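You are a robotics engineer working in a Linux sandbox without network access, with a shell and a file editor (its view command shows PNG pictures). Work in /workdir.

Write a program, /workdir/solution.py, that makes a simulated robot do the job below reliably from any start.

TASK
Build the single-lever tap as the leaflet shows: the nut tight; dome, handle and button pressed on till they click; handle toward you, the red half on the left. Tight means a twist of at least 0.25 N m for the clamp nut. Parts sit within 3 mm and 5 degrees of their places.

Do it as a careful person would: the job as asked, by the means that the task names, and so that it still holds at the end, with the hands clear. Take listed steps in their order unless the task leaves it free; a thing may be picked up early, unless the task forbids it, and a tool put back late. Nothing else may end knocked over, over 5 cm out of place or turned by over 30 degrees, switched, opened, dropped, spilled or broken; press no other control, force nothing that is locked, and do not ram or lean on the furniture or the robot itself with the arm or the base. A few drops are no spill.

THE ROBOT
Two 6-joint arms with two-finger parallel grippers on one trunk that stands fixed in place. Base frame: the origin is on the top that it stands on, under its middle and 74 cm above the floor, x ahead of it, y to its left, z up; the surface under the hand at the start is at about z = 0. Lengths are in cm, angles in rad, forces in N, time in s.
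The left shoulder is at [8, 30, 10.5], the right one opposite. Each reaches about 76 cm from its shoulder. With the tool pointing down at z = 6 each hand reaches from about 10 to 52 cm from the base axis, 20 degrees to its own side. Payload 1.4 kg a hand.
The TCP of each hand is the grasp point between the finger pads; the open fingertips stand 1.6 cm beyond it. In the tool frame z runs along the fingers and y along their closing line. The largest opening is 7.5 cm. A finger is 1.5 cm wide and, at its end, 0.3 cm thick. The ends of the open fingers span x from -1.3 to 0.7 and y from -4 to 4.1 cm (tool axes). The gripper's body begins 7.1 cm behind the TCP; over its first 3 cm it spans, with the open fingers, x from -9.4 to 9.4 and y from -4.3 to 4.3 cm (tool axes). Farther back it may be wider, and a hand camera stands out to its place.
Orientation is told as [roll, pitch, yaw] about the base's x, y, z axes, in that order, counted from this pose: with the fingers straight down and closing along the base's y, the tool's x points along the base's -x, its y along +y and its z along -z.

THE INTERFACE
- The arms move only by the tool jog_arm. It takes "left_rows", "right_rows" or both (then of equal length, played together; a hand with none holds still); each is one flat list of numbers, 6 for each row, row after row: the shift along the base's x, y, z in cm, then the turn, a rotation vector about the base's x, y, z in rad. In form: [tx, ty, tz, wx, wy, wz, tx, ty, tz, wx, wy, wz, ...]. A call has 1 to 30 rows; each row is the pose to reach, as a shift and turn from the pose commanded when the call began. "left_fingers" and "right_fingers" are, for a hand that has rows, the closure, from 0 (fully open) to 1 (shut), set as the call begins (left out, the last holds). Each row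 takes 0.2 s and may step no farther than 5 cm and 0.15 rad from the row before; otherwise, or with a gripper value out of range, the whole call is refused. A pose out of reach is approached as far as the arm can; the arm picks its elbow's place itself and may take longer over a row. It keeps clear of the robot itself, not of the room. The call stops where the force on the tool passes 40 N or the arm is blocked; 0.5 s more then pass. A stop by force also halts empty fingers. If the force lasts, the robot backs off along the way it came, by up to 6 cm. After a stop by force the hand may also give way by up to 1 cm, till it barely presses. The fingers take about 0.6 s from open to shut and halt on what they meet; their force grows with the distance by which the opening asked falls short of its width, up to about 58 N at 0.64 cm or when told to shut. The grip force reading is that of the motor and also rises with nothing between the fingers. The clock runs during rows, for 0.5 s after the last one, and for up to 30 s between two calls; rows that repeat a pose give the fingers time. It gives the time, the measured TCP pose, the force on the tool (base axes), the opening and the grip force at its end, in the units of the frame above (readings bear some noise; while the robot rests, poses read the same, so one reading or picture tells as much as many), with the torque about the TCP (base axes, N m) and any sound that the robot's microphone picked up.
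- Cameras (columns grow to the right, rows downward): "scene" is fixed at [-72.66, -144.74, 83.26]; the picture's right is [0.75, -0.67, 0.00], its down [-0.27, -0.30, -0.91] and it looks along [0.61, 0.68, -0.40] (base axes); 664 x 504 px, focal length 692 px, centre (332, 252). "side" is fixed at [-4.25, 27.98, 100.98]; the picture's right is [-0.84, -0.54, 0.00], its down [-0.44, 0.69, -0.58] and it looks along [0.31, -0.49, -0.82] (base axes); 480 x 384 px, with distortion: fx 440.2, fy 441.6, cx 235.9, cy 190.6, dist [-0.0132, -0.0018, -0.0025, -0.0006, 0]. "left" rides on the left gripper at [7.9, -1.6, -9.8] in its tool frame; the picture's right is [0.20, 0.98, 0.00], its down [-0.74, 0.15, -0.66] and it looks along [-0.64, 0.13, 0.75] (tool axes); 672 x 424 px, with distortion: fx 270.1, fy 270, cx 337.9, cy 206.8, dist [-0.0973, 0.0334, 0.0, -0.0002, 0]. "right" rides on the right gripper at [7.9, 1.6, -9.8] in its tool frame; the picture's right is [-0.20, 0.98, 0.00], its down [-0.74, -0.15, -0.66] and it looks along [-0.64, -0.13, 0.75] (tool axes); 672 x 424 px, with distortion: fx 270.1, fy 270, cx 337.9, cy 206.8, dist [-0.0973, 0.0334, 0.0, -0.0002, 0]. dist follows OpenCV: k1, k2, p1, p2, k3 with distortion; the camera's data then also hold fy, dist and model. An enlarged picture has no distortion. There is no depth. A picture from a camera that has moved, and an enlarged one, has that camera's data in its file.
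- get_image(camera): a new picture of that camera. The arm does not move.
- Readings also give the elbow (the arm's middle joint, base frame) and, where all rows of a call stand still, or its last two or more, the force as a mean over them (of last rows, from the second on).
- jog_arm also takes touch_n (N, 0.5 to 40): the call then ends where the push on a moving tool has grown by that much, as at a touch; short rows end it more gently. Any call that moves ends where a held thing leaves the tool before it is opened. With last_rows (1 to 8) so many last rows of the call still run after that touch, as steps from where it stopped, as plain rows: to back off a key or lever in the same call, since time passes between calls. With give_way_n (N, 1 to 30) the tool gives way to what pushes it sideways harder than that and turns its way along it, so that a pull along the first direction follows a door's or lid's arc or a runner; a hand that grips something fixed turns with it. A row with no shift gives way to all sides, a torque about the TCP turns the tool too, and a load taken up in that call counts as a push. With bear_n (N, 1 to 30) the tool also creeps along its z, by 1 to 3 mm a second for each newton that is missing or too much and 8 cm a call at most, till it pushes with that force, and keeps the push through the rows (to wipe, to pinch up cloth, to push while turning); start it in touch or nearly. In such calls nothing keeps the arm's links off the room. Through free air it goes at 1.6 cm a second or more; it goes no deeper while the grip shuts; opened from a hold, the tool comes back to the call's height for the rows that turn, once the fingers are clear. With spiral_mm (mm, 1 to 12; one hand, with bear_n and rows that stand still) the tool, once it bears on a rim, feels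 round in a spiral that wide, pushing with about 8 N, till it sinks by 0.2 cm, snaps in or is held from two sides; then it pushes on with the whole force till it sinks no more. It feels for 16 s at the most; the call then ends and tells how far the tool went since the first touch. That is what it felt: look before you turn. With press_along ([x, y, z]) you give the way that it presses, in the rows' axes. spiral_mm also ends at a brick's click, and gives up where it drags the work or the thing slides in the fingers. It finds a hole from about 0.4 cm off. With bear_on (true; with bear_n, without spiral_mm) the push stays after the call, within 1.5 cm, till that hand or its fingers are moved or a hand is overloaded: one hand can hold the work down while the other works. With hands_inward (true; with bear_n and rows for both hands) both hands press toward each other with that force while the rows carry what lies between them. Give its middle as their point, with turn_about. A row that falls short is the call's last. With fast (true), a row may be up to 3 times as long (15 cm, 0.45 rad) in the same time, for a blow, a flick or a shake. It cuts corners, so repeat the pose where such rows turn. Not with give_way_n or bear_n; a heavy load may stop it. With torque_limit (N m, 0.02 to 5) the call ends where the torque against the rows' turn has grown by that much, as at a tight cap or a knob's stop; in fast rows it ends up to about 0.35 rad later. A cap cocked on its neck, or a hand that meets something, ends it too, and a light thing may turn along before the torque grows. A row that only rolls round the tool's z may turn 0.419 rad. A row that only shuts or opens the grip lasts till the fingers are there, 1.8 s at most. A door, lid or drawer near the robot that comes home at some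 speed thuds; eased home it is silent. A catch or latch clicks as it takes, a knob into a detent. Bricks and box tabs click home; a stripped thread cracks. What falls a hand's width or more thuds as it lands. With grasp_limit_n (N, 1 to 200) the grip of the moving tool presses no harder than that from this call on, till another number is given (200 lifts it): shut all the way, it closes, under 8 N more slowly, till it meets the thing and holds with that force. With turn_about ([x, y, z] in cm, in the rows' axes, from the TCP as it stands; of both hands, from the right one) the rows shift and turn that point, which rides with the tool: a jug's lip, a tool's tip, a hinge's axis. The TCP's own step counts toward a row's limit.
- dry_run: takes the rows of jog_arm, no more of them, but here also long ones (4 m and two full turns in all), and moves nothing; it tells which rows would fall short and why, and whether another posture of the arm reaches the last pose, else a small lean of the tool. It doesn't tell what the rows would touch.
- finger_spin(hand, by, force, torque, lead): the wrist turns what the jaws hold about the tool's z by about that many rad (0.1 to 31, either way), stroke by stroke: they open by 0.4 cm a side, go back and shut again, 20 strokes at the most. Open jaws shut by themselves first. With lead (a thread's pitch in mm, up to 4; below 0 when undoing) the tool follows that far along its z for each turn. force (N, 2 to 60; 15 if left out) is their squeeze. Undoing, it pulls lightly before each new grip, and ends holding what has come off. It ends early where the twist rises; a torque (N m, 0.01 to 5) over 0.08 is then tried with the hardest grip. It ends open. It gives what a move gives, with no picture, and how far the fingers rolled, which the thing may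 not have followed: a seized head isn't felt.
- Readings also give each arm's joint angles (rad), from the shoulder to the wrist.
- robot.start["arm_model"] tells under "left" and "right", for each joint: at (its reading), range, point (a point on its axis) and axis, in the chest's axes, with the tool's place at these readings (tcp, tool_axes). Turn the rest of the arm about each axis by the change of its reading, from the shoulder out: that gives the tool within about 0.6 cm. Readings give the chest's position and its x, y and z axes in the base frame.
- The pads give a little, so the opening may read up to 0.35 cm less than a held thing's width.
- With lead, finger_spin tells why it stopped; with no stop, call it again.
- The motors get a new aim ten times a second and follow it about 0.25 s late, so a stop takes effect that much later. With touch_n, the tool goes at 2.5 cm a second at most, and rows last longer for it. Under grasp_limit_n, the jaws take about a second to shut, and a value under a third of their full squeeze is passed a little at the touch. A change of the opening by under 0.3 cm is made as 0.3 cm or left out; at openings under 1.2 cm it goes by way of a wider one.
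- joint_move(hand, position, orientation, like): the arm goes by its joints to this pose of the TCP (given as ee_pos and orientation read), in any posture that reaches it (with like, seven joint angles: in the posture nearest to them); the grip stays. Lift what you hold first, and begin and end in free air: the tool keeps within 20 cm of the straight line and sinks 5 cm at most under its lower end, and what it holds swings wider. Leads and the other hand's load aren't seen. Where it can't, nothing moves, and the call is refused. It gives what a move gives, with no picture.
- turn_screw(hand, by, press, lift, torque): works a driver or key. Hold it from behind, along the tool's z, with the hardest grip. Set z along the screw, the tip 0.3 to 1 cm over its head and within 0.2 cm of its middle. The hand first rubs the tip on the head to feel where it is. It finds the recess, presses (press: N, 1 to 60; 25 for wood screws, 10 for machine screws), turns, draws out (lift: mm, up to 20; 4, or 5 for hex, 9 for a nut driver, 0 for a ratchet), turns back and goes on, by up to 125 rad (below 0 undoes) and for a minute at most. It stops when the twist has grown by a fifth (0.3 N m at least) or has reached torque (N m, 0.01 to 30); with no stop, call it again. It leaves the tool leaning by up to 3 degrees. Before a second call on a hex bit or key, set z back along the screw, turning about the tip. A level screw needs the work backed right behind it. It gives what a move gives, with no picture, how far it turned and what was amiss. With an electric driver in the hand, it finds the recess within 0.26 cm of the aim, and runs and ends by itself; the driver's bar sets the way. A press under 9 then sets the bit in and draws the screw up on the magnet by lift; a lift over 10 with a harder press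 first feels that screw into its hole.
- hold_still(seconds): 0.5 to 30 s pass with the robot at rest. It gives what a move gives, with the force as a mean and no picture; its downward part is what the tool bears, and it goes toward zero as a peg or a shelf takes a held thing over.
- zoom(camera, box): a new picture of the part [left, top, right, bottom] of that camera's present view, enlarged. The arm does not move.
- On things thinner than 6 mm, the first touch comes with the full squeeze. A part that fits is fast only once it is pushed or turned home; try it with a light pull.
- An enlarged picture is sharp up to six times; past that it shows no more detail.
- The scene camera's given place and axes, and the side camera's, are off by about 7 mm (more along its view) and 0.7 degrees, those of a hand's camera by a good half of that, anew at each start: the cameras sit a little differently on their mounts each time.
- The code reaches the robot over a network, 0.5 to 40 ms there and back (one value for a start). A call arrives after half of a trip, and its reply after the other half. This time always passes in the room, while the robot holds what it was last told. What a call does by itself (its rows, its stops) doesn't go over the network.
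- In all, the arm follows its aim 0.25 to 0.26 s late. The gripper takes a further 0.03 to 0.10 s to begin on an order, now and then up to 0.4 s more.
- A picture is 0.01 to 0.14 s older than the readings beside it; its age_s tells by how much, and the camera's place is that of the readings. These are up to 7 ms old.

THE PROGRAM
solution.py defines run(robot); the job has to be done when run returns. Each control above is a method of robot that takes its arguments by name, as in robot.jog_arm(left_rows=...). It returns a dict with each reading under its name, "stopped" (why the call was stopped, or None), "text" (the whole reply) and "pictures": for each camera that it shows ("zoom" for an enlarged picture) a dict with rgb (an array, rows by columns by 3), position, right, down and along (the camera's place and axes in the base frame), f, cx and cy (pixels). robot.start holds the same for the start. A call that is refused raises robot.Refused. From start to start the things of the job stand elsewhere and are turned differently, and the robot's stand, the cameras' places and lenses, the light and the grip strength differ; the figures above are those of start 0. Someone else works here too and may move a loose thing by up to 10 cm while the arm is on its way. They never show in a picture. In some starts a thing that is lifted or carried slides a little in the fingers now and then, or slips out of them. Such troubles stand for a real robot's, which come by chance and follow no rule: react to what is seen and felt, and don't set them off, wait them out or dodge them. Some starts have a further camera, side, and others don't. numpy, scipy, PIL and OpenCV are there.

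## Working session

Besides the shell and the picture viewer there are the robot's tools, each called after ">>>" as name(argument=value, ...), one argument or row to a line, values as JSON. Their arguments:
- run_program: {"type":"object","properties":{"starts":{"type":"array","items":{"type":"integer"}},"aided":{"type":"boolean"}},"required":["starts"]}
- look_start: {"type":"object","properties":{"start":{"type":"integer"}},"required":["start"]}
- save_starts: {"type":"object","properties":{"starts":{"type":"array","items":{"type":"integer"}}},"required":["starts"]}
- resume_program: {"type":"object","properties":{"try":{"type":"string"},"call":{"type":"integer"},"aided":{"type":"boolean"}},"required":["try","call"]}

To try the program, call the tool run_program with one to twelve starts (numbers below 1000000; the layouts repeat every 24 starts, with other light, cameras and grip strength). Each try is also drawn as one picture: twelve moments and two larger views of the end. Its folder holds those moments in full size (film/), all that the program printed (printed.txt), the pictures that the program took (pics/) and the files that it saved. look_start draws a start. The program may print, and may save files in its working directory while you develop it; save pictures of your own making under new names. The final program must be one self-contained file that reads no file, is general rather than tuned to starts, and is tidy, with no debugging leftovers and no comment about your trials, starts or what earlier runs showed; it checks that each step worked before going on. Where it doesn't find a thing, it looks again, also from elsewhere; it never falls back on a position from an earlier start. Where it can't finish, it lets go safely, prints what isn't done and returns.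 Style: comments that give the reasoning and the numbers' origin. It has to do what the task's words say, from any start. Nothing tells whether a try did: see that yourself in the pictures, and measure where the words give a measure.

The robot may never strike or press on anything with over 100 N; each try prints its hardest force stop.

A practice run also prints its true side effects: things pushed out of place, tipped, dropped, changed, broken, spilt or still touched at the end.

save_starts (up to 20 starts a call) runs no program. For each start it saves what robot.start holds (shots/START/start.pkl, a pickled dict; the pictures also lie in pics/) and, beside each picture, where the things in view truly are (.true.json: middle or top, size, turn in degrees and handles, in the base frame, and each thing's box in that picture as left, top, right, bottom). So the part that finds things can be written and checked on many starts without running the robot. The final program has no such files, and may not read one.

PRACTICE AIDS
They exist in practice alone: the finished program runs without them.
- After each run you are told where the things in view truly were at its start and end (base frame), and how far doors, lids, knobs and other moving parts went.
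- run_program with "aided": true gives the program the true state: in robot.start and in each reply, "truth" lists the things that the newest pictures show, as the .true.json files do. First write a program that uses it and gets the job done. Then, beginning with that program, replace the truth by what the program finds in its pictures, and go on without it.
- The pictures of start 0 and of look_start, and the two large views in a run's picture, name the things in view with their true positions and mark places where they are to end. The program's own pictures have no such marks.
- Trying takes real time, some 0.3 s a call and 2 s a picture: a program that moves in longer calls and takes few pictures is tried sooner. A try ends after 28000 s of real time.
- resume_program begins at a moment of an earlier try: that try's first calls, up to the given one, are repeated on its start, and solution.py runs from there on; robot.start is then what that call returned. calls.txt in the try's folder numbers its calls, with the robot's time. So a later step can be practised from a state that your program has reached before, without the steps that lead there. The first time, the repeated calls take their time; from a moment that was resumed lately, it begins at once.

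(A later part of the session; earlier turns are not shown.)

>>> run_program(
  starts=[76,85,103,59,60,62,63,64,65,67,68,77],
  aided=true,
)

```text
start 76: the program ran to its end; ended at 926 s after 522 calls; force stops 0; side effects: none; picture: runs/038_start76/film.png
truly, at the start (base frame, cm): base ring middle [41.0, 35.4, 0.6], turned -45.0 degrees; glide ring middle [46.5, 56.2, 1.8], turned -31.0 degrees; tap spout middle [40.4, 33.7, 2.3], turned 143.0 degrees; glide ring middle [41.8, 48.4, 1.8], turned -31.0 degrees; tap cartridge middle [49.2, 19.5, 3.0], turned 69.0 degrees; clamp nut middle [19.5, 12.8, 1.3], turned -163.0 degrees; dome cover middle [26.1, -1.1, 1.8], turned 112.0 degrees; tap handle middle [42.1, 10.0, 1.7], turned -43.0 degrees; red and blue button middle [32.2, 10.1, 0.5], turned -65.0 degrees; peg board middle [62.6, 35.7, 2.9], turned -135.0 degrees; ribbed board middle [44.1, 52.3, 0.8], turned -121.0 degrees; single-lever tap leaflet middle [50.9, -5.2, 13.3], turned -136.0 degrees
truly, at the end (base frame, cm): base ring middle [36.4, 19.4, 2.3], turned -75.0 degrees; glide ring middle [36.4, 19.4, 8.4], turned -60.0 degrees; tap spout middle [31.0, 24.8, 7.7], turned -135.0 degrees; glide ring middle [36.4, 19.4, 3.1], turned -45.0 degrees; tap cartridge middle [36.2, 19.6, 11.0], turned -135.0 degrees; clamp nut middle [36.4, 19.4, 10.5], turned -125.0 degrees; dome cover middle [36.4, 19.4, 10.4], turned 155.0 degrees; tap handle middle [34.1, 21.7, 14.4], turned -135.0 degrees; red and blue button middle [36.3, 19.5, 15.2], turned -135.0 degrees; single-lever tap leaflet middle [50.9, -5.2, 13.3], turned -136.0 degrees; ribbed board middle [44.1, 52.3, 0.8], turned -121.0 degrees
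handle: the handle isn't where it was
The tap is built.

start 85: the program ran to its end; ended at 874 s after 482 calls; force stops 0; side effects: none; picture: runs/038_start85/film.png
truly, at the start (base frame, cm): base ring middle [25.7, 3.9, 0.6], turned -47.0 degrees; glide ring middle [30.3, 33.1, 1.8], turned 17.0 degrees; tap spout middle [48.9, 32.2, 3.2], turned -137.0 degrees; glide ring middle [33.0, 24.5, 1.8], turned 17.0 degrees; tap cartridge middle [22.8, -5.7, 3.0], turned -179.0 degrees; clamp nut middle [32.5, -22.0, 1.3], turned -135.0 degrees; dome cover middle [23.9, -13.0, 1.8], turned 47.0 degrees; tap handle middle [43.1, -20.5, 1.7], turned -4.0 degrees; red and blue button middle [34.5, -33.3, 0.5], turned -24.0 degrees; peg board middle [44.4, 28.0, 2.9], turned -87.0 degrees; ribbed board middle [31.6, 28.8, 0.8], turned -73.0 degrees; single-lever tap leaflet middle [61.1, -15.9, 13.3], turned -98.0 degrees
truly, at the end (base frame, cm): base ring middle [37.0, -5.5, 2.3], turned -61.0 degrees; glide ring middle [36.9, -5.5, 8.4], turned -38.0 degrees; tap spout middle [29.4, -5.5, 7.7], turned -90.0 degrees; glide ring middle [37.0, -5.4, 3.1], turned -14.0 degrees; tap cartridge middle [36.8, -5.5, 11.0], turned -91.0 degrees; clamp nut middle [37.0, -5.5, 10.5], turned -129.0 degrees; dome cover middle [37.0, -5.5, 10.4], turned -1.0 degrees; tap handle middle [33.8, -5.6, 14.4], turned -90.0 degrees; red and blue button middle [36.9, -5.5, 15.2], turned -90.0 degrees; ribbed board middle [31.6, 28.8, 0.8], turned -73.0 degrees; peg board middle [44.4, 28.0, 2.9], turned -87.0 degrees
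The tap is built.

start 103: the program ran to its end; ended at 839 s after 497 calls; force stops 0; side effects: none; picture: runs/038_start103/film.png
truly, at the start (base frame, cm): base ring middle [2.3, -15.7, 0.6], turned -159.0 degrees; glide ring middle [11.8, -3.2, 1.8], turned 53.0 degrees; tap spout middle [23.8, -27.0, 2.6], turned -112.0 degrees; glide ring middle [19.1, -8.6, 1.8], turned 53.0 degrees; tap cartridge middle [50.5, -28.1, 3.0], turned -65.0 degrees; clamp nut middle [39.9, -43.7, 1.3], turned -60.0 degrees; dome cover middle [66.8, -51.8, 1.8], turned -165.0 degrees; tap handle middle [46.2, -58.3, 1.7], turned -59.0 degrees; red and blue button middle [42.0, -32.4, 0.5], turned 75.0 degrees; single-lever tap leaflet middle [55.9, -10.9, 13.3], turned -39.0 degrees; peg board middle [20.8, 6.0, 2.9], turned -45.0 degrees; ribbed board middle [15.5, -5.9, 0.8], turned -37.0 degrees
truly, at the end (base frame, cm): base ring middle [37.1, -20.2, 2.3], turned -147.0 degrees; glide ring middle [37.2, -20.2, 8.4], turned 127.0 degrees; tap spout middle [31.7, -25.5, 7.7], turned -45.0 degrees; glide ring middle [37.1, -20.1, 3.1], turned 8.0 degrees; tap cartridge middle [36.9, -20.3, 11.0], turned -45.0 degrees; clamp nut middle [37.1, -20.2, 10.5], turned -59.0 degrees; dome cover middle [37.1, -20.2, 10.4], turned -133.0 degrees; tap handle middle [34.9, -22.4, 14.4], turned -44.0 degrees; red and blue button middle [37.0, -20.2, 15.2], turned -44.0 degrees; peg board middle [20.8, 6.0, 2.9], turned -45.0 degrees; ribbed board middle [15.5, -5.9, 0.8], turned -37.0 degrees
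dome: stopped in row 5 (right hand): the arm was blocked; the commanded pose is now the measured one
The tap is built.

start 59: the program ran to its end; ended at 885 s after 492 calls; force stops 0; side effects: none; picture: runs/038_start59/film.png
truly, at the start (base frame, cm): base ring middle [33.1, 23.6, 0.6], turned -166.0 degrees; glide ring middle [23.4, 9.3, 1.8], turned -3.0 degrees; tap spout middle [45.3, 9.1, 5.8], turned -180.0 degrees; glide ring middle [22.9, 0.3, 1.8], turned -3.0 degrees; tap cartridge middle [24.1, -11.1, 3.0], turned -106.0 degrees; clamp nut middle [17.3, -20.9, 1.3], turned 121.0 degrees; dome cover middle [35.3, -47.1, 1.8], turned 104.0 degrees; tap handle middle [36.4, -32.2, 1.7], turned -29.0 degrees; red and blue button middle [25.3, -30.8, 0.5], turned -167.0 degrees; single-lever tap leaflet middle [58.7, -26.6, 13.3], turned -96.0 degrees; peg board middle [45.3, 8.0, 2.9], turned -90.0 degrees; ribbed board middle [23.1, 4.8, 0.8], turned -93.0 degrees
truly, at the end (base frame, cm): base ring middle [37.0, -15.5, 2.3], turned 135.0 degrees; glide ring middle [37.0, -15.5, 8.3], turned -8.0 degrees; tap spout middle [29.4, -15.4, 7.7], turned -90.0 degrees; glide ring middle [37.0, -15.5, 3.1], turned 15.0 degrees; tap cartridge middle [36.8, -15.5, 11.0], turned -90.0 degrees; clamp nut middle [37.0, -15.5, 10.5], turned 141.0 degrees; dome cover middle [37.0, -15.5, 10.4], turned 163.0 degrees; tap handle middle [33.8, -15.5, 14.4], turned -90.0 degrees; red and blue button middle [36.9, -15.5, 15.2], turned -90.0 degrees
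The tap is built.

start 60: the program ran to its end; ended at 824 s after 458 calls; force stops 0; side effects: none; picture: runs/038_start60/film.png
truly, at the start (base frame, cm): base ring middle [38.6, 9.8, 0.6], turned 22.0 degrees; glide ring middle [56.9, 45.9, 1.8], turned -54.0 degrees; tap spout middle [33.5, 27.9, 2.2], turned 151.0 degrees; glide ring middle [49.6, 40.5, 1.8], turned -54.0 degrees; tap cartridge middle [46.7, 11.5, 3.0], turned -134.0 degrees; clamp nut middle [22.8, -1.8, 1.3], turned -147.0 degrees; dome cover middle [9.9, -7.2, 1.8], turned -45.0 degrees; tap handle middle [16.4, 15.4, 1.7], turned -69.0 degrees; red and blue button middle [11.6, 3.0, 0.5], turned 157.0 degrees; ribbed board middle [53.2, 43.2, 0.8], turned -144.0 degrees; peg board middle [62.6, 35.7, 2.9], turned -135.0 degrees; single-lever tap leaflet middle [64.1, 5.6, 13.3], turned -135.0 degrees
truly, at the end (base frame, cm): base ring middle [36.4, 19.5, 2.3], turned 38.0 degrees; glide ring middle [36.4, 19.5, 8.3], turned -52.0 degrees; tap spout middle [31.0, 24.8, 7.7], turned -135.0 degrees; glide ring middle [36.4, 19.4, 3.1], turned -37.0 degrees; tap cartridge middle [36.2, 19.6, 11.0], turned -135.0 degrees; clamp nut middle [36.4, 19.4, 10.5], turned -125.0 degrees; dome cover middle [36.4, 19.4, 10.4], turned -53.0 degrees; tap handle middle [34.2, 21.7, 14.4], turned -135.0 degrees; red and blue button middle [36.4, 19.5, 15.2], turned -135.0 degrees; ribbed board middle [53.2, 43.2, 0.8], turned -144.0 degrees
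The tap is built.

start 62: the program ran to its end; ended at 1010 s after 541 calls; force stops 0; side effects: none; picture: runs/038_start62/film.png
truly, at the start (base frame, cm): base ring middle [20.5, -16.8, 0.6], turned 155.0 degrees; glide ring middle [14.6, 18.8, 1.8], turned -31.0 degrees; tap spout middle [40.6, 25.7, 2.6], turned -132.0 degrees; glide ring middle [10.0, 11.0, 1.8], turned -31.0 degrees; tap cartridge middle [24.1, -37.1, 3.0], turned 39.0 degrees; clamp nut middle [45.6, -14.6, 1.3], turned 21.0 degrees; dome cover middle [37.9, -28.2, 1.8], turned 165.0 degrees; tap handle middle [54.0, -38.6, 1.7], turned 100.0 degrees; red and blue button middle [43.6, -45.4, 0.5], turned 15.0 degrees; peg board middle [39.5, 22.3, 2.9], turned -60.0 degrees; single-lever tap leaflet middle [61.4, -8.5, 13.3], turned -91.0 degrees; ribbed board middle [12.3, 14.9, 0.8], turned -121.0 degrees
truly, at the end (base frame, cm): base ring middle [32.0, -10.5, 2.3], turned 173.0 degrees; glide ring middle [32.0, -10.4, 8.4], turned -135.0 degrees; tap spout middle [24.4, -10.5, 7.7], turned -90.0 degrees; glide ring middle [32.0, -10.5, 3.1], turned -120.0 degrees; tap cartridge middle [31.8, -10.5, 11.0], turned -90.0 degrees; clamp nut middle [32.0, -10.5, 10.5], turned 17.0 degrees; dome cover middle [32.0, -10.5, 10.4], turned -165.0 degrees; tap handle middle [28.8, -10.5, 14.4], turned -91.0 degrees; red and blue button middle [31.9, -10.5, 15.2], turned -91.0 degrees; ribbed board middle [12.3, 14.9, 0.8], turned -121.0 degrees; peg board middle [39.5, 22.3, 2.9], turned -60.0 degrees
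The tap is built.

start 63: the program ran to its end; ended at 1047 s after 564 calls; force stops 0; side effects: none; picture: runs/038_start63/film.png
truly, at the start (base frame, cm): base ring middle [29.9, -1.9, 0.6], turned 94.0 degrees; glide ring middle [15.5, 13.4, 1.8], turned 12.0 degrees; tap spout middle [46.7, 30.6, 2.5], turned 93.0 degrees; glide ring middle [17.3, 4.6, 1.8], turned 12.0 degrees; tap cartridge middle [26.0, -22.3, 3.0], turned -49.0 degrees; clamp nut middle [51.4, -16.3, 1.3], turned 8.0 degrees; dome cover middle [34.6, -27.2, 1.8], turned -119.0 degrees; tap handle middle [16.1, -38.5, 1.7], turned -23.0 degrees; red and blue button middle [19.0, -55.3, 0.5], turned -176.0 degrees; peg board middle [41.3, 19.8, 2.9], turned -98.0 degrees; single-lever tap leaflet middle [66.2, -18.7, 13.3], turned -91.0 degrees; ribbed board middle [16.4, 9.0, 0.8], turned -78.0 degrees
truly, at the end (base frame, cm): base ring middle [37.0, -15.4, 2.3], turned 71.0 degrees; glide ring middle [37.1, -15.6, 3.1], turned 8.0 degrees; tap spout middle [29.4, -15.5, 7.7], turned -90.0 degrees; glide ring middle [36.9, -15.5, 8.3], turned -30.0 degrees; tap cartridge middle [36.8, -15.5, 11.0], turned -90.0 degrees; clamp nut middle [37.0, -15.5, 10.5], turned -17.0 degrees; dome cover middle [37.0, -15.5, 10.4], turned -144.0 degrees; tap handle middle [33.8, -15.5, 14.4], turned -90.0 degrees; red and blue button middle [36.9, -15.5, 15.2], turned -91.0 degrees; ribbed board middle [16.4, 9.0, 0.8], turned -78.0 degrees; peg board middle [41.3, 19.8, 2.9], turned -98.0 degrees
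base ring: the base ring isn't where it was
handle: stopped in row 6 (right hand): the held thing left the tool; the commanded pose is now the measured one
The tap is built.

start 64: the program ran to its end; ended at 835 s after 508 calls; force stops 0; side effects: none; picture: runs/038_start64/film.png
truly, at the start (base frame, cm): base ring middle [25.8, -9.5, 0.6], turned 8.0 degrees; glide ring middle [14.7, 18.2, 1.8], turned 33.0 degrees; tap spout middle [42.4, 39.0, 2.8], turned -88.0 degrees; glide ring middle [19.5, 10.6, 1.8], turned 33.0 degrees; tap cartridge middle [55.3, -33.8, 3.0], turned 113.0 degrees; clamp nut middle [28.2, -18.2, 1.3], turned 127.0 degrees; dome cover middle [24.5, -33.0, 1.8], turned -174.0 degrees; tap handle middle [42.0, -24.3, 1.7], turned 95.0 degrees; red and blue button middle [24.0, -40.0, 0.5], turned 69.0 degrees; peg board middle [40.6, 30.4, 2.9], turned -88.0 degrees; ribbed board middle [17.1, 14.4, 0.8], turned -57.0 degrees; single-lever tap leaflet middle [59.1, 4.5, 13.3], turned -97.0 degrees
truly, at the end (base frame, cm): base ring middle [37.0, -5.5, 2.3], turned -8.0 degrees; glide ring middle [37.0, -5.5, 8.4], turned -75.0 degrees; tap spout middle [29.4, -5.4, 7.7], turned -91.0 degrees; glide ring middle [37.0, -5.5, 3.1], turned 0.0 degrees; tap cartridge middle [55.3, -33.8, 3.0], turned 113.0 degrees; clamp nut middle [28.2, -18.2, 1.3], turned 127.0 degrees; dome cover middle [24.5, -33.0, 1.8], turned -174.0 degrees; tap handle middle [42.0, -24.3, 1.7], turned 95.0 degrees; red and blue button middle [24.0, -40.0, 0.5], turned 69.0 degrees; ribbed board middle [17.1, 14.4, 0.8], turned -57.0 degrees; peg board middle [40.6, 30.4, 2.9], turned -88.0 degrees
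cartridge: the cartridge doesn't stay in its place
cartridge: the cartridge doesn't stay in its place
cartridge: the cartridge doesn't stay in its place
cartridge: the cartridge doesn't stay in its place
cartridge: the cartridge doesn't stay in its place
cartridge: the cartridge doesn't stay in its place
cartridge: the cartridge doesn't stay in its place
cartridge: the cartridge doesn't stay in its place
cartridge: the cartridge doesn't stay in its place
Not done: the cartridge isn't fitted; the nut isn't fitted; the dome isn't fitted; the handle isn't fitted; the button isn't fitted.

start 65: the program ran to its end; ended at 768 s after 446 calls; force stops 0; side effects: none; picture: runs/038_start65/film.png
truly, at the start (base frame, cm): base ring middle [51.2, 24.4, 0.6], turned -110.0 degrees; glide ring middle [49.2, 45.7, 1.8], turned -43.0 degrees; tap spout middle [29.3, 28.2, 2.6], turned -70.0 degrees; glide ring middle [43.1, 39.1, 1.8], turned -43.0 degrees; tap cartridge middle [28.4, 8.8, 3.0], turned -135.0 degrees; clamp nut middle [-4.9, 16.0, 1.3], turned 157.0 degrees; dome cover middle [8.4, -10.8, 1.8], turned 177.0 degrees; tap handle middle [38.8, 11.1, 1.7], turned -156.0 degrees; red and blue button middle [13.2, -4.9, 0.5], turned -178.0 degrees; ribbed board middle [46.2, 42.4, 0.8], turned -133.0 degrees; peg board middle [62.6, 35.7, 2.9], turned -135.0 degrees; single-lever tap leaflet middle [50.9, -3.1, 13.3], turned -130.0 degrees
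truly, at the end (base frame, cm): base ring middle [36.4, 19.4, 2.3], turned -135.0 degrees; glide ring middle [36.4, 19.5, 8.3], turned -57.0 degrees; tap spout middle [31.1, 24.9, 7.7], turned -135.0 degrees; glide ring middle [36.4, 19.4, 3.1], turned -60.0 degrees; tap cartridge middle [36.2, 19.6, 11.0], turned -135.0 degrees; clamp nut middle [36.4, 19.4, 10.5], turned -173.0 degrees; dome cover middle [36.4, 19.4, 10.4], turned -86.0 degrees; tap handle middle [34.2, 21.7, 14.4], turned -136.0 degrees; red and blue button middle [36.3, 19.5, 15.2], turned -135.0 degrees; single-lever tap leaflet middle [50.9, -3.1, 13.3], turned -130.0 degrees; ribbed board middle [46.2, 42.4, 0.8], turned -133.0 degrees
The tap is built.

start 67: the program ran to its end; ended at 1004 s after 531 calls; force stops 0; side effects: none; picture: runs/038_start67/film.png
truly, at the start (base frame, cm): base ring middle [26.4, 27.2, 0.6], turned 165.0 degrees; glide ring middle [28.7, 49.3, 1.8], turned -35.0 degrees; tap spout middle [17.9, 12.3, 2.6], turned -52.0 degrees; glide ring middle [23.5, 41.9, 1.8], turned -35.0 degrees; tap cartridge middle [20.5, -2.5, 3.0], turned 179.0 degrees; clamp nut middle [44.8, -5.6, 1.3], turned -108.0 degrees; dome cover middle [56.0, -16.6, 1.8], turned -126.0 degrees; tap handle middle [44.9, 16.4, 1.7], turned 177.0 degrees; red and blue button middle [29.9, -5.5, 0.5], turned 91.0 degrees; peg board middle [44.0, 44.5, 2.9], turned -90.0 degrees; ribbed board middle [26.1, 45.6, 0.8], turned -125.0 degrees; single-lever tap leaflet middle [64.0, 14.2, 13.3], turned -91.0 degrees
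truly, at the end (base frame, cm): base ring middle [37.0, 14.5, 2.3], turned 119.0 degrees; glide ring middle [37.0, 14.5, 8.4], turned -38.0 degrees; tap spout middle [29.4, 14.4, 7.7], turned -90.0 degrees; glide ring middle [37.1, 14.5, 3.1], turned -59.0 degrees; tap cartridge middle [36.8, 14.5, 11.0], turned -90.0 degrees; clamp nut middle [37.0, 14.5, 10.5], turned -110.0 degrees; dome cover middle [37.0, 14.5, 10.4], turned -46.0 degrees; tap handle middle [33.8, 14.5, 14.4], turned -90.0 degrees; red and blue button middle [36.9, 14.5, 15.2], turned -90.0 degrees; ribbed board middle [26.1, 45.6, 0.8], turned -125.0 degrees; peg board middle [44.0, 44.5, 2.9], turned -90.0 degrees
handle: the handle isn't where it was
handle: the handle isn't where it was
The tap is built.

start 68: the program ran to its end; ended at 797 s after 456 calls; force stops 0; side effects: none; picture: runs/038_start68/film.png
truly, at the start (base frame, cm): base ring middle [24.3, 27.9, 0.6], turned 141.0 degrees; glide ring middle [45.3, 50.4, 1.8], turned -41.0 degrees; tap spout middle [60.3, 34.5, 5.8], turned 163.0 degrees; glide ring middle [39.5, 43.5, 1.8], turned -41.0 degrees; tap cartridge middle [19.5, -0.1, 3.0], turned 35.0 degrees; clamp nut middle [19.7, 20.1, 1.3], turned 139.0 degrees; dome cover middle [4.4, 10.3, 1.8], turned 47.0 degrees; tap handle middle [30.7, 2.0, 1.7], turned 0.0 degrees; red and blue button middle [25.2, 8.7, 0.5], turned 155.0 degrees; ribbed board middle [42.4, 46.9, 0.8], turned -131.0 degrees; peg board middle [60.0, 33.4, 2.9], turned -107.0 degrees; single-lever tap leaflet middle [55.3, -0.2, 13.3], turned -135.0 degrees
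truly, at the end (base frame, cm): base ring middle [36.4, 19.5, 2.3], turned 167.0 degrees; glide ring middle [36.4, 19.5, 8.3], turned -67.0 degrees; tap spout middle [31.0, 24.8, 7.7], turned -135.0 degrees; glide ring middle [36.4, 19.4, 3.1], turned -53.0 degrees; tap cartridge middle [36.2, 19.6, 11.0], turned -135.0 degrees; clamp nut middle [36.4, 19.4, 10.5], turned 92.0 degrees; dome cover middle [36.4, 19.4, 10.4], turned -179.0 degrees; tap handle middle [34.1, 21.7, 14.4], turned -135.0 degrees; red and blue button middle [36.3, 19.5, 15.2], turned -135.0 degrees; ribbed board middle [42.4, 46.9, 0.8], turned -131.0 degrees; single-lever tap leaflet middle [55.3, -0.2, 13.3], turned -135.0 degrees
dome: stopped in row 5 (left hand): the arm was blocked; the commanded pose is now the measured one
The tap is built.

start 77: the program ran to its end; ended at 954 s after 524 calls; force stops 0; side effects: none; picture: runs/038_start77/film.png
truly, at the start (base frame, cm): base ring middle [25.4, -7.8, 0.6], turned -132.0 degrees; glide ring middle [18.1, 22.8, 1.8], turned -8.0 degrees; tap spout middle [55.9, 37.5, 2.0], turned 167.0 degrees; glide ring middle [16.8, 13.9, 1.8], turned -8.0 degrees; tap cartridge middle [37.3, -36.0, 3.0], turned 142.0 degrees; clamp nut middle [32.6, -22.1, 1.3], turned -57.0 degrees; dome cover middle [44.7, -20.9, 1.8], turned -33.0 degrees; tap handle middle [48.5, 5.2, 1.7], turned -58.0 degrees; red and blue button middle [31.3, -15.9, 0.5], turned -98.0 degrees; peg board middle [50.2, 25.4, 2.9], turned -90.0 degrees; ribbed board middle [17.5, 18.4, 0.8], turned -98.0 degrees; single-lever tap leaflet middle [66.4, -7.6, 13.3], turned -91.0 degrees
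truly, at the end (base frame, cm): base ring middle [37.0, -5.5, 2.3], turned -137.0 degrees; glide ring middle [36.9, -5.5, 8.3], turned -113.0 degrees; tap spout middle [29.4, -5.5, 7.7], turned -90.0 degrees; glide ring middle [37.0, -5.5, 3.1], turned -41.0 degrees; tap cartridge middle [36.8, -5.5, 11.0], turned -92.0 degrees; clamp nut middle [37.0, -5.5, 10.5], turned -56.0 degrees; dome cover middle [37.0, -5.5, 10.4], turned -7.0 degrees; tap handle middle [33.9, -5.5, 14.4], turned -91.0 degrees; red and blue button middle [37.0, -5.5, 15.2], turned -91.0 degrees; ribbed board middle [17.5, 18.4, 0.8], turned -98.0 degrees
The tap is built.
```

```bash
cd /workdir; wc -l src/*.py; wc -l runs/038_start64/out.txt; grep -n "=====\|SETBACK\|RESULT\|CHECKPOINT" runs/038_start64/out.txt | head -50
```

```text
   169 src/a_geom.py
   122 src/b_mesh.py
   109 src/c_parts.py
   257 src/d_vision.py
   132 src/e_space.py
   277 src/f_arm.py
   244 src/g_cell.py
   323 src/h_plan.py
   292 src/i_find.py
   274 src/j_survey.py
   263 src/k_handle.py
   166 src/l_fit.py
   165 src/m_steps.py
    40 src/z_run.py
  2833 total
982 runs/038_start64/out.txt
57:[54 54s] CHECKPOINT p1 call 54
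59:[54 54s] ===== advance base ring
108:[84 111s] RESULT advance base ring True whim 0.0 cpu 20
109:[84 111s] CHECKPOINT p2 call 84
111:[84 111s] ===== advance glide ring
202:[134 189s] RESULT advance glide ring True whim 0.0 cpu 30
203:[134 189s] CHECKPOINT p3 call 134
205:[134 189s] ===== advance spout
274:[176 270s] RESULT advance spout True whim 0.0 cpu 39
275:[176 270s] CHECKPOINT p4 call 176
277:[176 270s] ===== advance glide ring
355:[218 348s] RESULT advance glide ring True whim 0.0 cpu 49
356:[218 348s] CHECKPOINT p5 call 218
358:[218 348s] ===== advance cartridge
422:[247 397s] SETBACK the cartridge doesn't stay in its place
490:[278 446s] SETBACK the cartridge doesn't stay in its place
560:[311 500s] SETBACK the cartridge doesn't stay in its place
625:[341 548s] SETBACK the cartridge doesn't stay in its place
694:[373 600s] SETBACK the cartridge doesn't stay in its place
763:[405 653s] SETBACK the cartridge doesn't stay in its place
846:[445 726s] SETBACK the cartridge doesn't stay in its place
915:[477 777s] SETBACK the cartridge doesn't stay in its place
980:[507 828s] SETBACK the cartridge doesn't stay in its place
981:[507 828s] RESULT advance cartridge False whim 4.5 cpu 181
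```

```bash
cd /workdir; cat src/k_handle.py
```

```text
# ---------------------------------------------------------- taking and leaving
# A part on the tap has about 1 mm of play round the axis; its height and its turn are in question.
ON_TAP = spread((0.06, 0.06, 0.4), 0.025, 0.15)
# The fingers let go this much wider than the part.
LETTING_GO = 1.4


def middle_of(cell, thing):
    return apply(cell.pose_of(thing), shape_of(thing.kind).middle)


def go_to_view(cell, arm, thing, near, whim, used=()):
    """Moves to a posture close to the angles `near` from which the camera sees a thing well, if there is one,
    and from another side than from the places `used`.

    A loose thing is seen steeply and with all that lies round it, with the fingers 10 cm over the
    table. A part on the tap is seen closer and more from the side, which shows its height.
    """
    closest, slant = (20, 0.9) if thing in cell.stack else (26, 0.55)
    point = middle_of(cell, thing)
    bearing = math.atan2(*(point[:2] - arm.kin.base)[::-1])
    poses = []
    for turn, lean in itertools.product(np.arange(-6, 7) * 0.3, (-0.15, 0.1, 0.35, 0.6)):
        T = tool_pose(point, bearing + turn, lean)
        poses += [shifted(T, point - apply(T @ arm.mount, (closest + farther) * unit((0, row, 1))))
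                  for row in (-0.45, -0.2) for farther in (0, 4, 9, 15)]
    q, margin = arm.reach(np.array(poses))
    cameras = np.array(poses) @ arm.mount
    rays = cameras[:, :3, 3] - point
    sight_lines = point + unit(rays)[:, None] * np.array([4, 6, 8, 11, 14, 18])[:, None]
    # All of the thing should be in the picture's upper half, which is free of the fingers.
    C = carried(np.linalg.inv(cameras), part_balls(thing.kind, cell.pose_of(thing)))
    cut_off = ((np.abs(C[..., 1] / C[..., 2] + 0.3) > 0.38) | (np.abs(C[..., 0] / C[..., 2]) > 1.1)).mean(1)
    cost = (0.6 * np.linalg.norm(q - near, axis=1) + 0.1 * np.linalg.norm(rays, axis=1) + 6 * cut_off
            + 1.5 * np.abs(np.arccos(unit(rays)[:, 2]) - slant) + whim * cell.chance.random(len(q))
            + 2 * ramp(cell.space(but=thing).distance(sight_lines).min(1), 1.5, -0.5))
    if thing in cell.stack and thing.kind in LEVERED:
        # From a side, a turn would look like a droop.
        cost += 2.5 * np.abs(unit(rays) @ cell.pose_of(thing)[:3, 1])
    for eye in used:
        cost += 6 * ramp(unit(rays[:, :2]) @ unit((eye - point)[:2]), math.cos(0.9), 1)
    gaps = room(arm, q, hand_balls(FULL_OPENING), cell.space(arm))
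    cost = np.where((margin > 0.05) & (gaps > 2), cost + 0.5 * np.maximum(4 - gaps, 0), np.inf)
    if cost.min() < np.inf:
        travel(arm, q[cost.argmin()], FULL_OPENING)
    return cost.min() < np.inf


def inspect(cell, arm, thing, guesses=()):
    """Measures how a part sits on the tap, also trying `guesses` in the tap's axes; tells whether it shows."""
    shape = shape_of(thing.kind)
    view = arm.look(middle_of(cell, thing), max(shape.radius + 1.5, 6 if guesses else 4.5))
    cell.measure_tap(arm, view, but=thing)
    tap, others = cell.tap_shapes(but=thing)
    poses = [cell.tap @ T for T in (cell.stack[thing], *guesses)]
    doubt, others = cell.doubt(arm, poses[0], ON_TAP, True), [(tap, cell.tap), *others]

    def turned(steps):
        return [cell.tap @ flat_pose(0, 0, 0, 0.03 * k) @ cell.stack[thing] for k in steps]
    fit = search(view, shape, poses + turned(range(-20, 21)) * (thing.kind in LEVERED), doubt, others, keep=4)
    if fit.score < 0.5 and thing.kind in LEVERED:
        # It may have been knocked round.
        fit = fit.or_better(search(view, shape, turned(range(21, 190)), doubt, others, keep=4))
    if fit.score < 0.5 or fit.count < 40:
        return False
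    T = cell.learn(arm, view, fit, ON_TAP, True)
    cell.stack[thing] = inv(cell.tap) @ T
    return True


def grounded(cell, spout):
    """The spout's pose with its hub on what lies under it: the peg's board or the table."""
    under = apply(spout.T, (0, 0, 2.4)) * (1, 1, 0) + 0.6 * UP
    ground = 1.2 * (cell.space(but=spout).distance(under) < 0)
    lowest = apply(spout.T, Shape(pieces_of("spout", 24)[0]).vertices)[:, 2].min()
    return shifted(spout.T, (ground - lowest) * UP)


def locate(cell, arm, thing, whole):
    """Finds a part's exact pose from where the hand is; gives by how many cm it was off, a turn
    counted as the way of a fingertip 4 cm out.

    Only a picture that holds the `whole` spout tells its tilt where it lies on something. From right
    over it a part may be hidden; the look from the side has to do then.
    """
    kind, middle = thing.kind, pose(p=shape_of(thing.kind).middle)
    before = cell.pose_of(thing) @ middle
    if thing in cell.stack and not whole:
        # A tube or a lever is now too near the lens to be measured, and the part has just been.
        cell.measure_tap(arm, arm.look(before[:3, 3], shape_of(kind).radius + 3), but=thing)
    elif thing in cell.stack:
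        if not inspect(cell, arm, thing):
            raise Setback(f"the {kind} doesn't show on the tap")
    else:
        T, shift = levelled(kind, thing.T), max(thing.blur / 2, 0.8)
        freedom = spread((shift, shift, 0.03), 0.004, 0.15)
        if kind == "spout" and cell.space(but=thing).clearance(part_balls(kind, T)) < 0.5:
            T, freedom = grounded(cell, thing), spread((shift, shift, 0.15), 0.08 if whole else 0.02, 0.1)
        others, rest = [(shape_of(k, 24), A) for k, A in cell.standing(thing)], rest_of(kind, T)
        guesses = [T]
        if whole and thing.tumbled and kind in LIDS and rest < 2:
            guesses.append(T @ inv(RESTS[kind][rest]) @ RESTS[kind][1 - rest])
        fit = max((examine(cell, arm, kind, guess, others, freedom) for guess in guesses), key=lambda f: f.support)
        if fit.count < 60 and not whole:
            return 0.0
        # Chrome that mirrors the table may show only a third of its edges; its colours then have to agree.
        needed = 0.55 if fit.surprise > 12 else 0.3 if Sight(fit.view).agreement(kind, fit.T) > 0.75 else 0.42
        if fit.score < needed or fit.count < 60:
            thing.quality = 0.0
            thing.refuted.append(thing.T[:3, 3])
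            raise Setback(f"the {kind} isn't where it was")
        # A fit that is far from its guess tells of a moved part, not of the arm's errors.
        thing.T = cell.learn(arm, fit.view, fit, freedom) if fit.surprise < 30 else fit.T
        thing.quality, thing.blur, thing.rival = max(thing.quality, fit.score), blur(cell, arm, thing.T), fit.rival
    off = gap(cell.pose_of(thing) @ middle, before)
    return max(norm(off[:3]), 4 * norm(off[3:]))


def look_over(cell, arm, thing, near, whim):
    """Looks at a part and its neighbours from a safe height; tells whether it lay where it was thought to."""
    park(cell.other(arm))
    used = []
    while len(used) < 3 and go_to_view(cell, arm, thing, near, whim, used):
        before = middle_of(cell, thing)
        used.append(scan(cell, arm).eye)
        if norm(middle_of(cell, thing) - before) > 4:
            return False
        locate(cell, arm, thing, whole=True)
        if not thing.rival:
            break
    return True


def grip(cell, plan):
    """Takes a last look from over the part and shuts the fingers on it; False if it has moved."""
    arm, thing = plan.arm, plan.thing
    park(cell.other(arm))
    travel(arm, over(arm, cell.pose_of(thing) @ plan.grasp, HOVER), plan.opening)
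    for _ in range(3):
        arm.steady(over(arm, cell.pose_of(thing) @ plan.grasp, HOVER))
        arm.take_up_load()
        off = locate(cell, arm, thing, whole=False)
        if off > 1.5:
            return False
        if off < 0.4:
            break
    T = cell.pose_of(thing) @ plan.grasp
    arm.settle(over(arm, T, 3), 0.15)
    for attempt in range(3):
        off = arm.steady(T)
        # Friction holds a stretched arm up by 0.4 cm at the most, and a fingertip may brush the table.
        if off[2] > (0.5 if attempt else 0.9):
            arm.line(over(arm, T, HOVER))
            raise Setback(f"the fingers met something on their way to the {thing.kind}")
        if norm(off[:3]) < 0.15:
            break
        arm.take_up_load()
    arm.set_opening(0)
    # The pads give by up to 0.35 cm.
    if not plan.width - 0.5 < arm.opening < plan.width + 0.15:
        arm.set_opening(plan.opening)
        arm.line(over(arm, T, HOVER))
        raise Setback(f"the fingers didn't shut on the {thing.kind}")
    arm.held, arm.held_width, arm.held_score = thing, arm.opening, 1.0
    thing.quality, thing.rival, thing.tumbled = 1.0, False, False
    T = inv(arm.true_pose()) @ cell.pose_of(thing)
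    # The fingers draw the part to their middle.
    arm.in_hand = arm.as_gripped = shifted(T, (0, -apply(T, plan.grasp[:3, 3])[1], 0))
    cell.stack.pop(thing, None)
    return True


def take(cell, planner, whim):
    """Grips a part as `planner` tells, planning anew after each look; gives the plan that it followed."""
    looked = set()
    for _ in range(9):
        plan = planner()
        arm, thing = plan.arm, plan.thing
        # A plan counts as failed till it has got through.
        thing.failures.append(plan)
        if (arm, thing) not in looked:
            near = arm.angles(cell.pose_of(thing) @ plan.grasp) if plan.cost < math.inf else arm.read_angles()
            if look_over(cell, arm, thing, near, whim):
                looked.add((arm, thing))
        elif plan.cost == math.inf:
            raise Setback(f"no hand can get at the {thing.kind}")
        elif grip(cell, plan):
            thing.failures.clear()
            return plan
        else:
            looked.clear()
        thing.failures.pop()
    raise Setback(f"the {thing.kind} doesn't stay in its place")


def look_in_hand(cell, arm):
    shape = shape_of(arm.held.kind)
    cell.measure_held(arm, arm.look(apply(arm.held_pose, shape.middle), shape.radius + 1.5))


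def lift(cell, arm):
    """Raises the held part. It may slide in the fingers, so it is its own rise that counts."""
    spout = arm.held.kind == "spout"
    arm.set_load(SPOUT_WEIGHT * spout)
    # The spout has to come off its peg.
    goal = arm.held_pose[2, 3] + HOVER + 1.5 * spout
    for _ in range(3):
        if goal - arm.held_pose[2, 3] > 0.8:
            arm.steady(over(arm, arm.true_pose(), goal - arm.held_pose[2, 3]))
            arm.take_up_load()
            look_in_hand(cell, arm)


def let_go(cell, arm, on_tap=None):
    """Opens the hand and draws it up. The part is left on the table, or at the pose `on_tap`."""
    arm.set_load(0.0)
    thing, tool = arm.held, arm.true_pose()
    arm.set_opening(arm.held_width + LETTING_GO + 0.15)
    arm.held, rise = None, HOVER
    if on_tap is None:
        thing.T, thing.blur = levelled(thing.kind, tool @ arm.in_hand), 2.0
        thing.tumbled = tilt_of(tool @ arm.in_hand) > 0.3
    else:
        cell.stack[thing] = on_tap
        if norm(tool[:2, 3] - cell.tap[:2, 3]) < 4:
            rise = max(stack_top(cell) + 1.5 + TIP - tool[2, 3], 3)
    if abs(tool[2, 1]) > 0.2:
        # One finger is partly under the part, so the hand first draws back along the fingers.
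        tool = tool @ pose(p=(0, 0, -2))
        arm.line(tool)
    arm.line(shifted(tool, rise * UP))


def choose_place(cell, arm):
    """The pose in which to let go of the held part: as level as may be, where it has the easiest way on."""
    thing = arm.held
    step = next(step for step in cell.steps if step.kind == thing.kind and step.thing not in cell.stack)
    detour, (poses, tipping) = Detour(cell, thing, step), releases(thing.kind)
    onward = np.where(detour.free, np.minimum(detour.lying, 50), np.inf)
    onward += (0.3 + step.whim) * cell.chance.random(onward.shape)
    balls, space = hand_balls(arm.held_width + 1), planning_space(cell, arm, thing)
    least, best, place = tipping + onward.min(1)[:, None], math.inf, None
    for rest, k in zip(*np.unravel_index(least.argsort(None), least.shape)):
        if least[rest, k] < best - 0.5:
            tools = detour.places @ poses[rest, k] @ inv(arm.in_hand)
            cost = pose_cost(arm, [tools, over(arm, tools, HOVER)], balls, space) + tipping[rest, k] + onward[rest]
            if cost.min() < best:
                best, place = cost.min(), detour.places[cost.argmin()] @ poses[rest, k]
    if place is None:
        raise Setback(f"no place to put the {thing.kind} down")
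    return place


def put_down(cell, arm):
    T = choose_place(cell, arm)
    travel(arm, shifted(T @ inv(arm.in_hand), HOVER * UP))
    look_in_hand(cell, arm)
    arm.settle(shifted(T @ inv(arm.in_hand), 2.5 * UP), 0.2)
    # The table is where the hand stays behind its command.
    for height in np.arange(0.8, -1.8, -0.5):
        if arm.steady(shifted(T @ inv(arm.in_hand), height * UP))[2] > 0.3:
            break
    let_go(cell, arm)
```

```bash
cd /workdir; sed -n 356,430p runs/038_start64/out.txt | cut -c1-230
```

```text
[218 348s] CHECKPOINT p5 call 218
[218 348s] CAL [37.05 -5.64 -3.14] [ 1.18  0.22  0.26  2.13  4.51 -1.29] [ 0.63 -0.1   0.84  0.16  0.17  3.67]
[218 348s] ===== advance cartridge
[218 348s] plan cartridge right cost 4.1 VIA lean 0.60 open 5.3 at [ 55.46 -34.28] target 
[218 348s] plan cartridge right cost 4.1 VIA lean 0.60 open 5.3 at [ 55.46 -34.28] target 
[219 356s] view cartridge right [ 47.51 -31.13  16.54] lean 0.60
[220 356s] SCAN right [0.03 0.19 1.52 0.86 1.8  0.32] missing ['cartridge', 'dome', 'handle', 'button', 'peg board', 'ribbed board'] o132
[221 356s]    fit cartridge score 0.77 n 396 surprise 2 [-0.21  0.24 -0.01  0.01 -0.11 10.32] LOCATE o133
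[221 356s] located cartridge off 4.91 [ 55.24 -34.06  -0.  ]
[221 356s]    TRUE tap cartridge [55.3, -33.8, 3.0] yaw 113.0 tilt 0 [0.0, 6.0]
[221 356s] plan cartridge right cost 1.5 final lean 0.48 open 5.3 at [ 55.24 -34.06] target [0. 0. 8. 0.]
[221 356s] GRIP cartridge right cost 1.5 final lean 0.48 open 5.3 at [ 55.24 -34.06] target [0. 0. 8. 0.]
[223 362s]   steady [ 0.04  0.03  0.08 -0.24 -0.03 -0.01]
[224 362s]    fit cartridge score 0.62 n 379 surprise 1 [ 0.04  0.2  -0.06 -0.13 -0.11 -0.24] LOCATE o134
[224 362s] located cartridge off 2.11 [ 55.27 -33.86  -0.  ]
[224 362s]    TRUE tap cartridge [55.3, -33.8, 3.0] yaw 113.0 tilt 0 [0.0, 6.0]
[224 362s] gripped False 5.3 0.0 [-0.02  0.65  1.11  1.    1.89  0.62] 
[224 362s] plan cartridge right cost 2.0 final lean 0.60 open 5.3 at [ 55.27 -33.86] target [-0.  0.  8.  0.]
[225 364s] view cartridge right [ 50.72 -32.2   17.89] lean 0.35
[226 364s] SCAN right [-0.04  0.62  0.78  1.4   1.69  0.29] missing ['cartridge', 'dome', 'handle', 'button', 'peg board', 'ribbed board'] o135
[227 364s]    fit cartridge score 0.71 n 395 surprise 0 [ 0.01 -0.11  0.01  0.04 -0.06 -0.01] LOCATE o136
[227 364s] located cartridge off 2.09 [ 55.27 -33.97   0.  ]
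[227 364s]    TRUE tap cartridge [55.3, -33.8, 3.0] yaw 113.0 tilt 0 [0.0, 6.0]
[227 364s] plan cartridge right cost 1.5 final lean 0.48 open 5.3 at [ 55.27 -33.97] target [0. 0. 8. 0.]
[227 364s] GRIP cartridge right cost 1.5 final lean 0.48 open 5.3 at [ 55.27 -33.97] target [0. 0. 8. 0.]
[229 370s]   steady [-0.03 -0.08  0.09  0.   -0.12 -0.17]
[230 370s]    fit cartridge score 0.63 n 382 surprise 0 [-0.   -0.01 -0.01 -0.08 -0.14 -0.27] LOCATE o137
[230 370s] located cartridge off 2.11 [ 55.26 -33.97  -0.  ]
[230 370s]    TRUE tap cartridge [55.3, -33.8, 3.0] yaw 113.0 tilt 0 [0.0, 6.0]
[230 370s] gripped False 5.3 0.1 [-0.02  0.64  1.11  1.    1.88  0.62] 
[230 370s] plan cartridge right cost 2.0 final lean 0.60 open 5.3 at [ 55.26 -33.97] target [-0.  0.  8.  0.]
[231 372s] view cartridge right [ 50.74 -32.25  17.58] lean 0.34
[232 372s] SCAN right [-0.04  0.62  0.79  1.39  1.69  0.29] missing ['cartridge', 'dome', 'handle', 'button', 'peg board', 'ribbed board'] o138
[233 372s]    fit cartridge score 0.75 n 391 surprise 6 [  0.02   0.     0.    -0.06  -0.09 -20.74] LOCATE o139
[233 372s] located cartridge off 10.42 [ 55.27 -33.95  -0.  ]
[233 372s]    TRUE tap cartridge [55.3, -33.8, 3.0] yaw 113.0 tilt 0 [0.0, 6.0]
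[233 372s] plan cartridge right cost 1.6 final lean 0.48 open 5.3 at [ 55.27 -33.95] target [-0.  0.  8.  0.]
[233 372s] GRIP cartridge right cost 1.6 final lean 0.48 open 5.3 at [ 55.27 -33.95] target [-0.  0.  8.  0.]
[235 378s]   steady [-0.03  0.05 -0.16  0.13  0.26  0.24]
[236 378s]    fit cartridge score 0.75 n 374 surprise 7 [  0.01   0.16   0.01   0.12   0.01 -22.12] LOCATE o140
[236 378s] located cartridge off 6.43 [ 55.28 -33.82   0.  ]
[236 378s]    TRUE tap cartridge [55.3, -33.8, 3.0] yaw 113.0 tilt 0 [0.0, 6.0]
[236 378s] gripped False 5.3 0.0 [-0.13  0.64  1.13  0.98  1.27 -0.67] 
[236 378s] plan cartridge right cost 1.4 final lean 0.48 open 5.3 at [ 55.28 -33.82] target [0. 0. 8. 0.]
[237 381s] view cartridge right [ 50.38 -33.65  17.47] lean 0.34
[238 381s] SCAN right [-0.08  0.6   0.84  1.36  1.57 -0.04] missing ['cartridge', 'dome', 'handle', 'button', 'peg board', 'ribbed board'] o141
[239 381s]    fit cartridge score 0.76 n 389 surprise 2 [-0.06  0.04 -0.02  0.03 -0.01 11.04] LOCATE o142
[239 381s] located cartridge off 0.63 [ 55.22 -33.79  -0.  ]
[239 381s]    TRUE tap cartridge [55.3, -33.8, 3.0] yaw 113.0 tilt 0 [0.0, 6.0]
[239 381s] plan cartridge right cost 1.4 final lean 0.48 open 5.3 at [ 55.22 -33.79] target [0. 0. 8. 0.]
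[239 381s] GRIP cartridge right cost 1.4 final lean 0.48 open 5.3 at [ 55.22 -33.79] target [0. 0. 8. 0.]
[241 388s]   steady [-0.01  0.07  0.02 -0.15  0.23  0.01]
[242 388s]    fit cartridge score 0.68 n 377 surprise 1 [ 0.05  0.02 -0.02  0.02 -0.11  9.44] LOCATE o143
[242 388s] located cartridge off 1.44 [ 55.26 -33.78  -0.  ]
[242 388s]    TRUE tap cartridge [55.3, -33.8, 3.0] yaw 113.0 tilt 0 [0.0, 6.0]
[243 392s]   steady [ 0.08  0.01 -0.04 -0.1  -0.29 -0.  ]
[244 392s]    fit cartridge score 0.62 n 376 surprise 1 [ 0.04 -0.17 -0.03 -0.16 -0.16 -7.28] LOCATE o144
[244 392s] located cartridge off 2.60 [ 55.29 -33.93  -0.  ]
[244 392s]    TRUE tap cartridge [55.3, -33.8, 3.0] yaw 113.0 tilt 0 [0.0, 6.0]
[244 392s] gripped False 5.3 0.1 [-0.01  0.66  1.1   1.02  1.91  0.68] 
[244 392s] plan cartridge right cost 4.1 VIA lean 0.48 open 5.3 at [ 55.29 -33.93] target 
[245 397s] view cartridge right [ 50.47 -33.71  17.94] lean 0.34
[246 397s] SCAN right [-0.08  0.61  0.8   1.38  1.58 -0.03] missing ['cartridge', 'dome', 'handle', 'button', 'peg board', 'ribbed board'] o145
[247 397s]    fit cartridge score 0.75 n 394 surprise 1 [-0.   -0.01  0.01  0.06 -0.09  6.52] LOCATE o146
[247 397s] located cartridge off 3.95 [ 55.27 -33.94   0.  ]
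[247 397s]    TRUE tap cartridge [55.3, -33.8, 3.0] yaw 113.0 tilt 0 [0.0, 6.0]
[247 397s] SETBACK the cartridge doesn't stay in its place
[247 397s] plan cartridge right cost 1.5 final lean 0.48 open 5.3 at [ 55.27 -33.94] target [0. 0. 8. 0.]
[247 397s] plan cartridge right cost 1.5 final lean 0.48 open 5.3 at [ 55.27 -33.94] target [0. 0. 8. 0.]
[248 401s] view cartridge right [ 50.47 -35.07  18.24] lean 0.35
[249 401s] SCAN right [-0.12  0.62  0.76  1.41  1.47 -0.35] missing ['cartridge', 'dome', 'handle', 'button', 'peg board', 'ribbed board'] o147
[250 401s]    fit cartridge score 0.74 n 395 surprise 0 [ 0.09  0.02  0.04  0.08 -0.13  1.9 ] LOCATE o148
[250 401s] located cartridge off 0.13 [ 55.32 -33.94   0.  ]
[250 401s]    TRUE tap cartridge [55.3, -33.8, 3.0] yaw 113.0 tilt 0 [0.0, 6.0]
[250 401s] plan cartridge right cost 1.5 final lean 0.48 open 5.3 at [ 55.32 -33.94] target [0. 0. 8. 0.]
```

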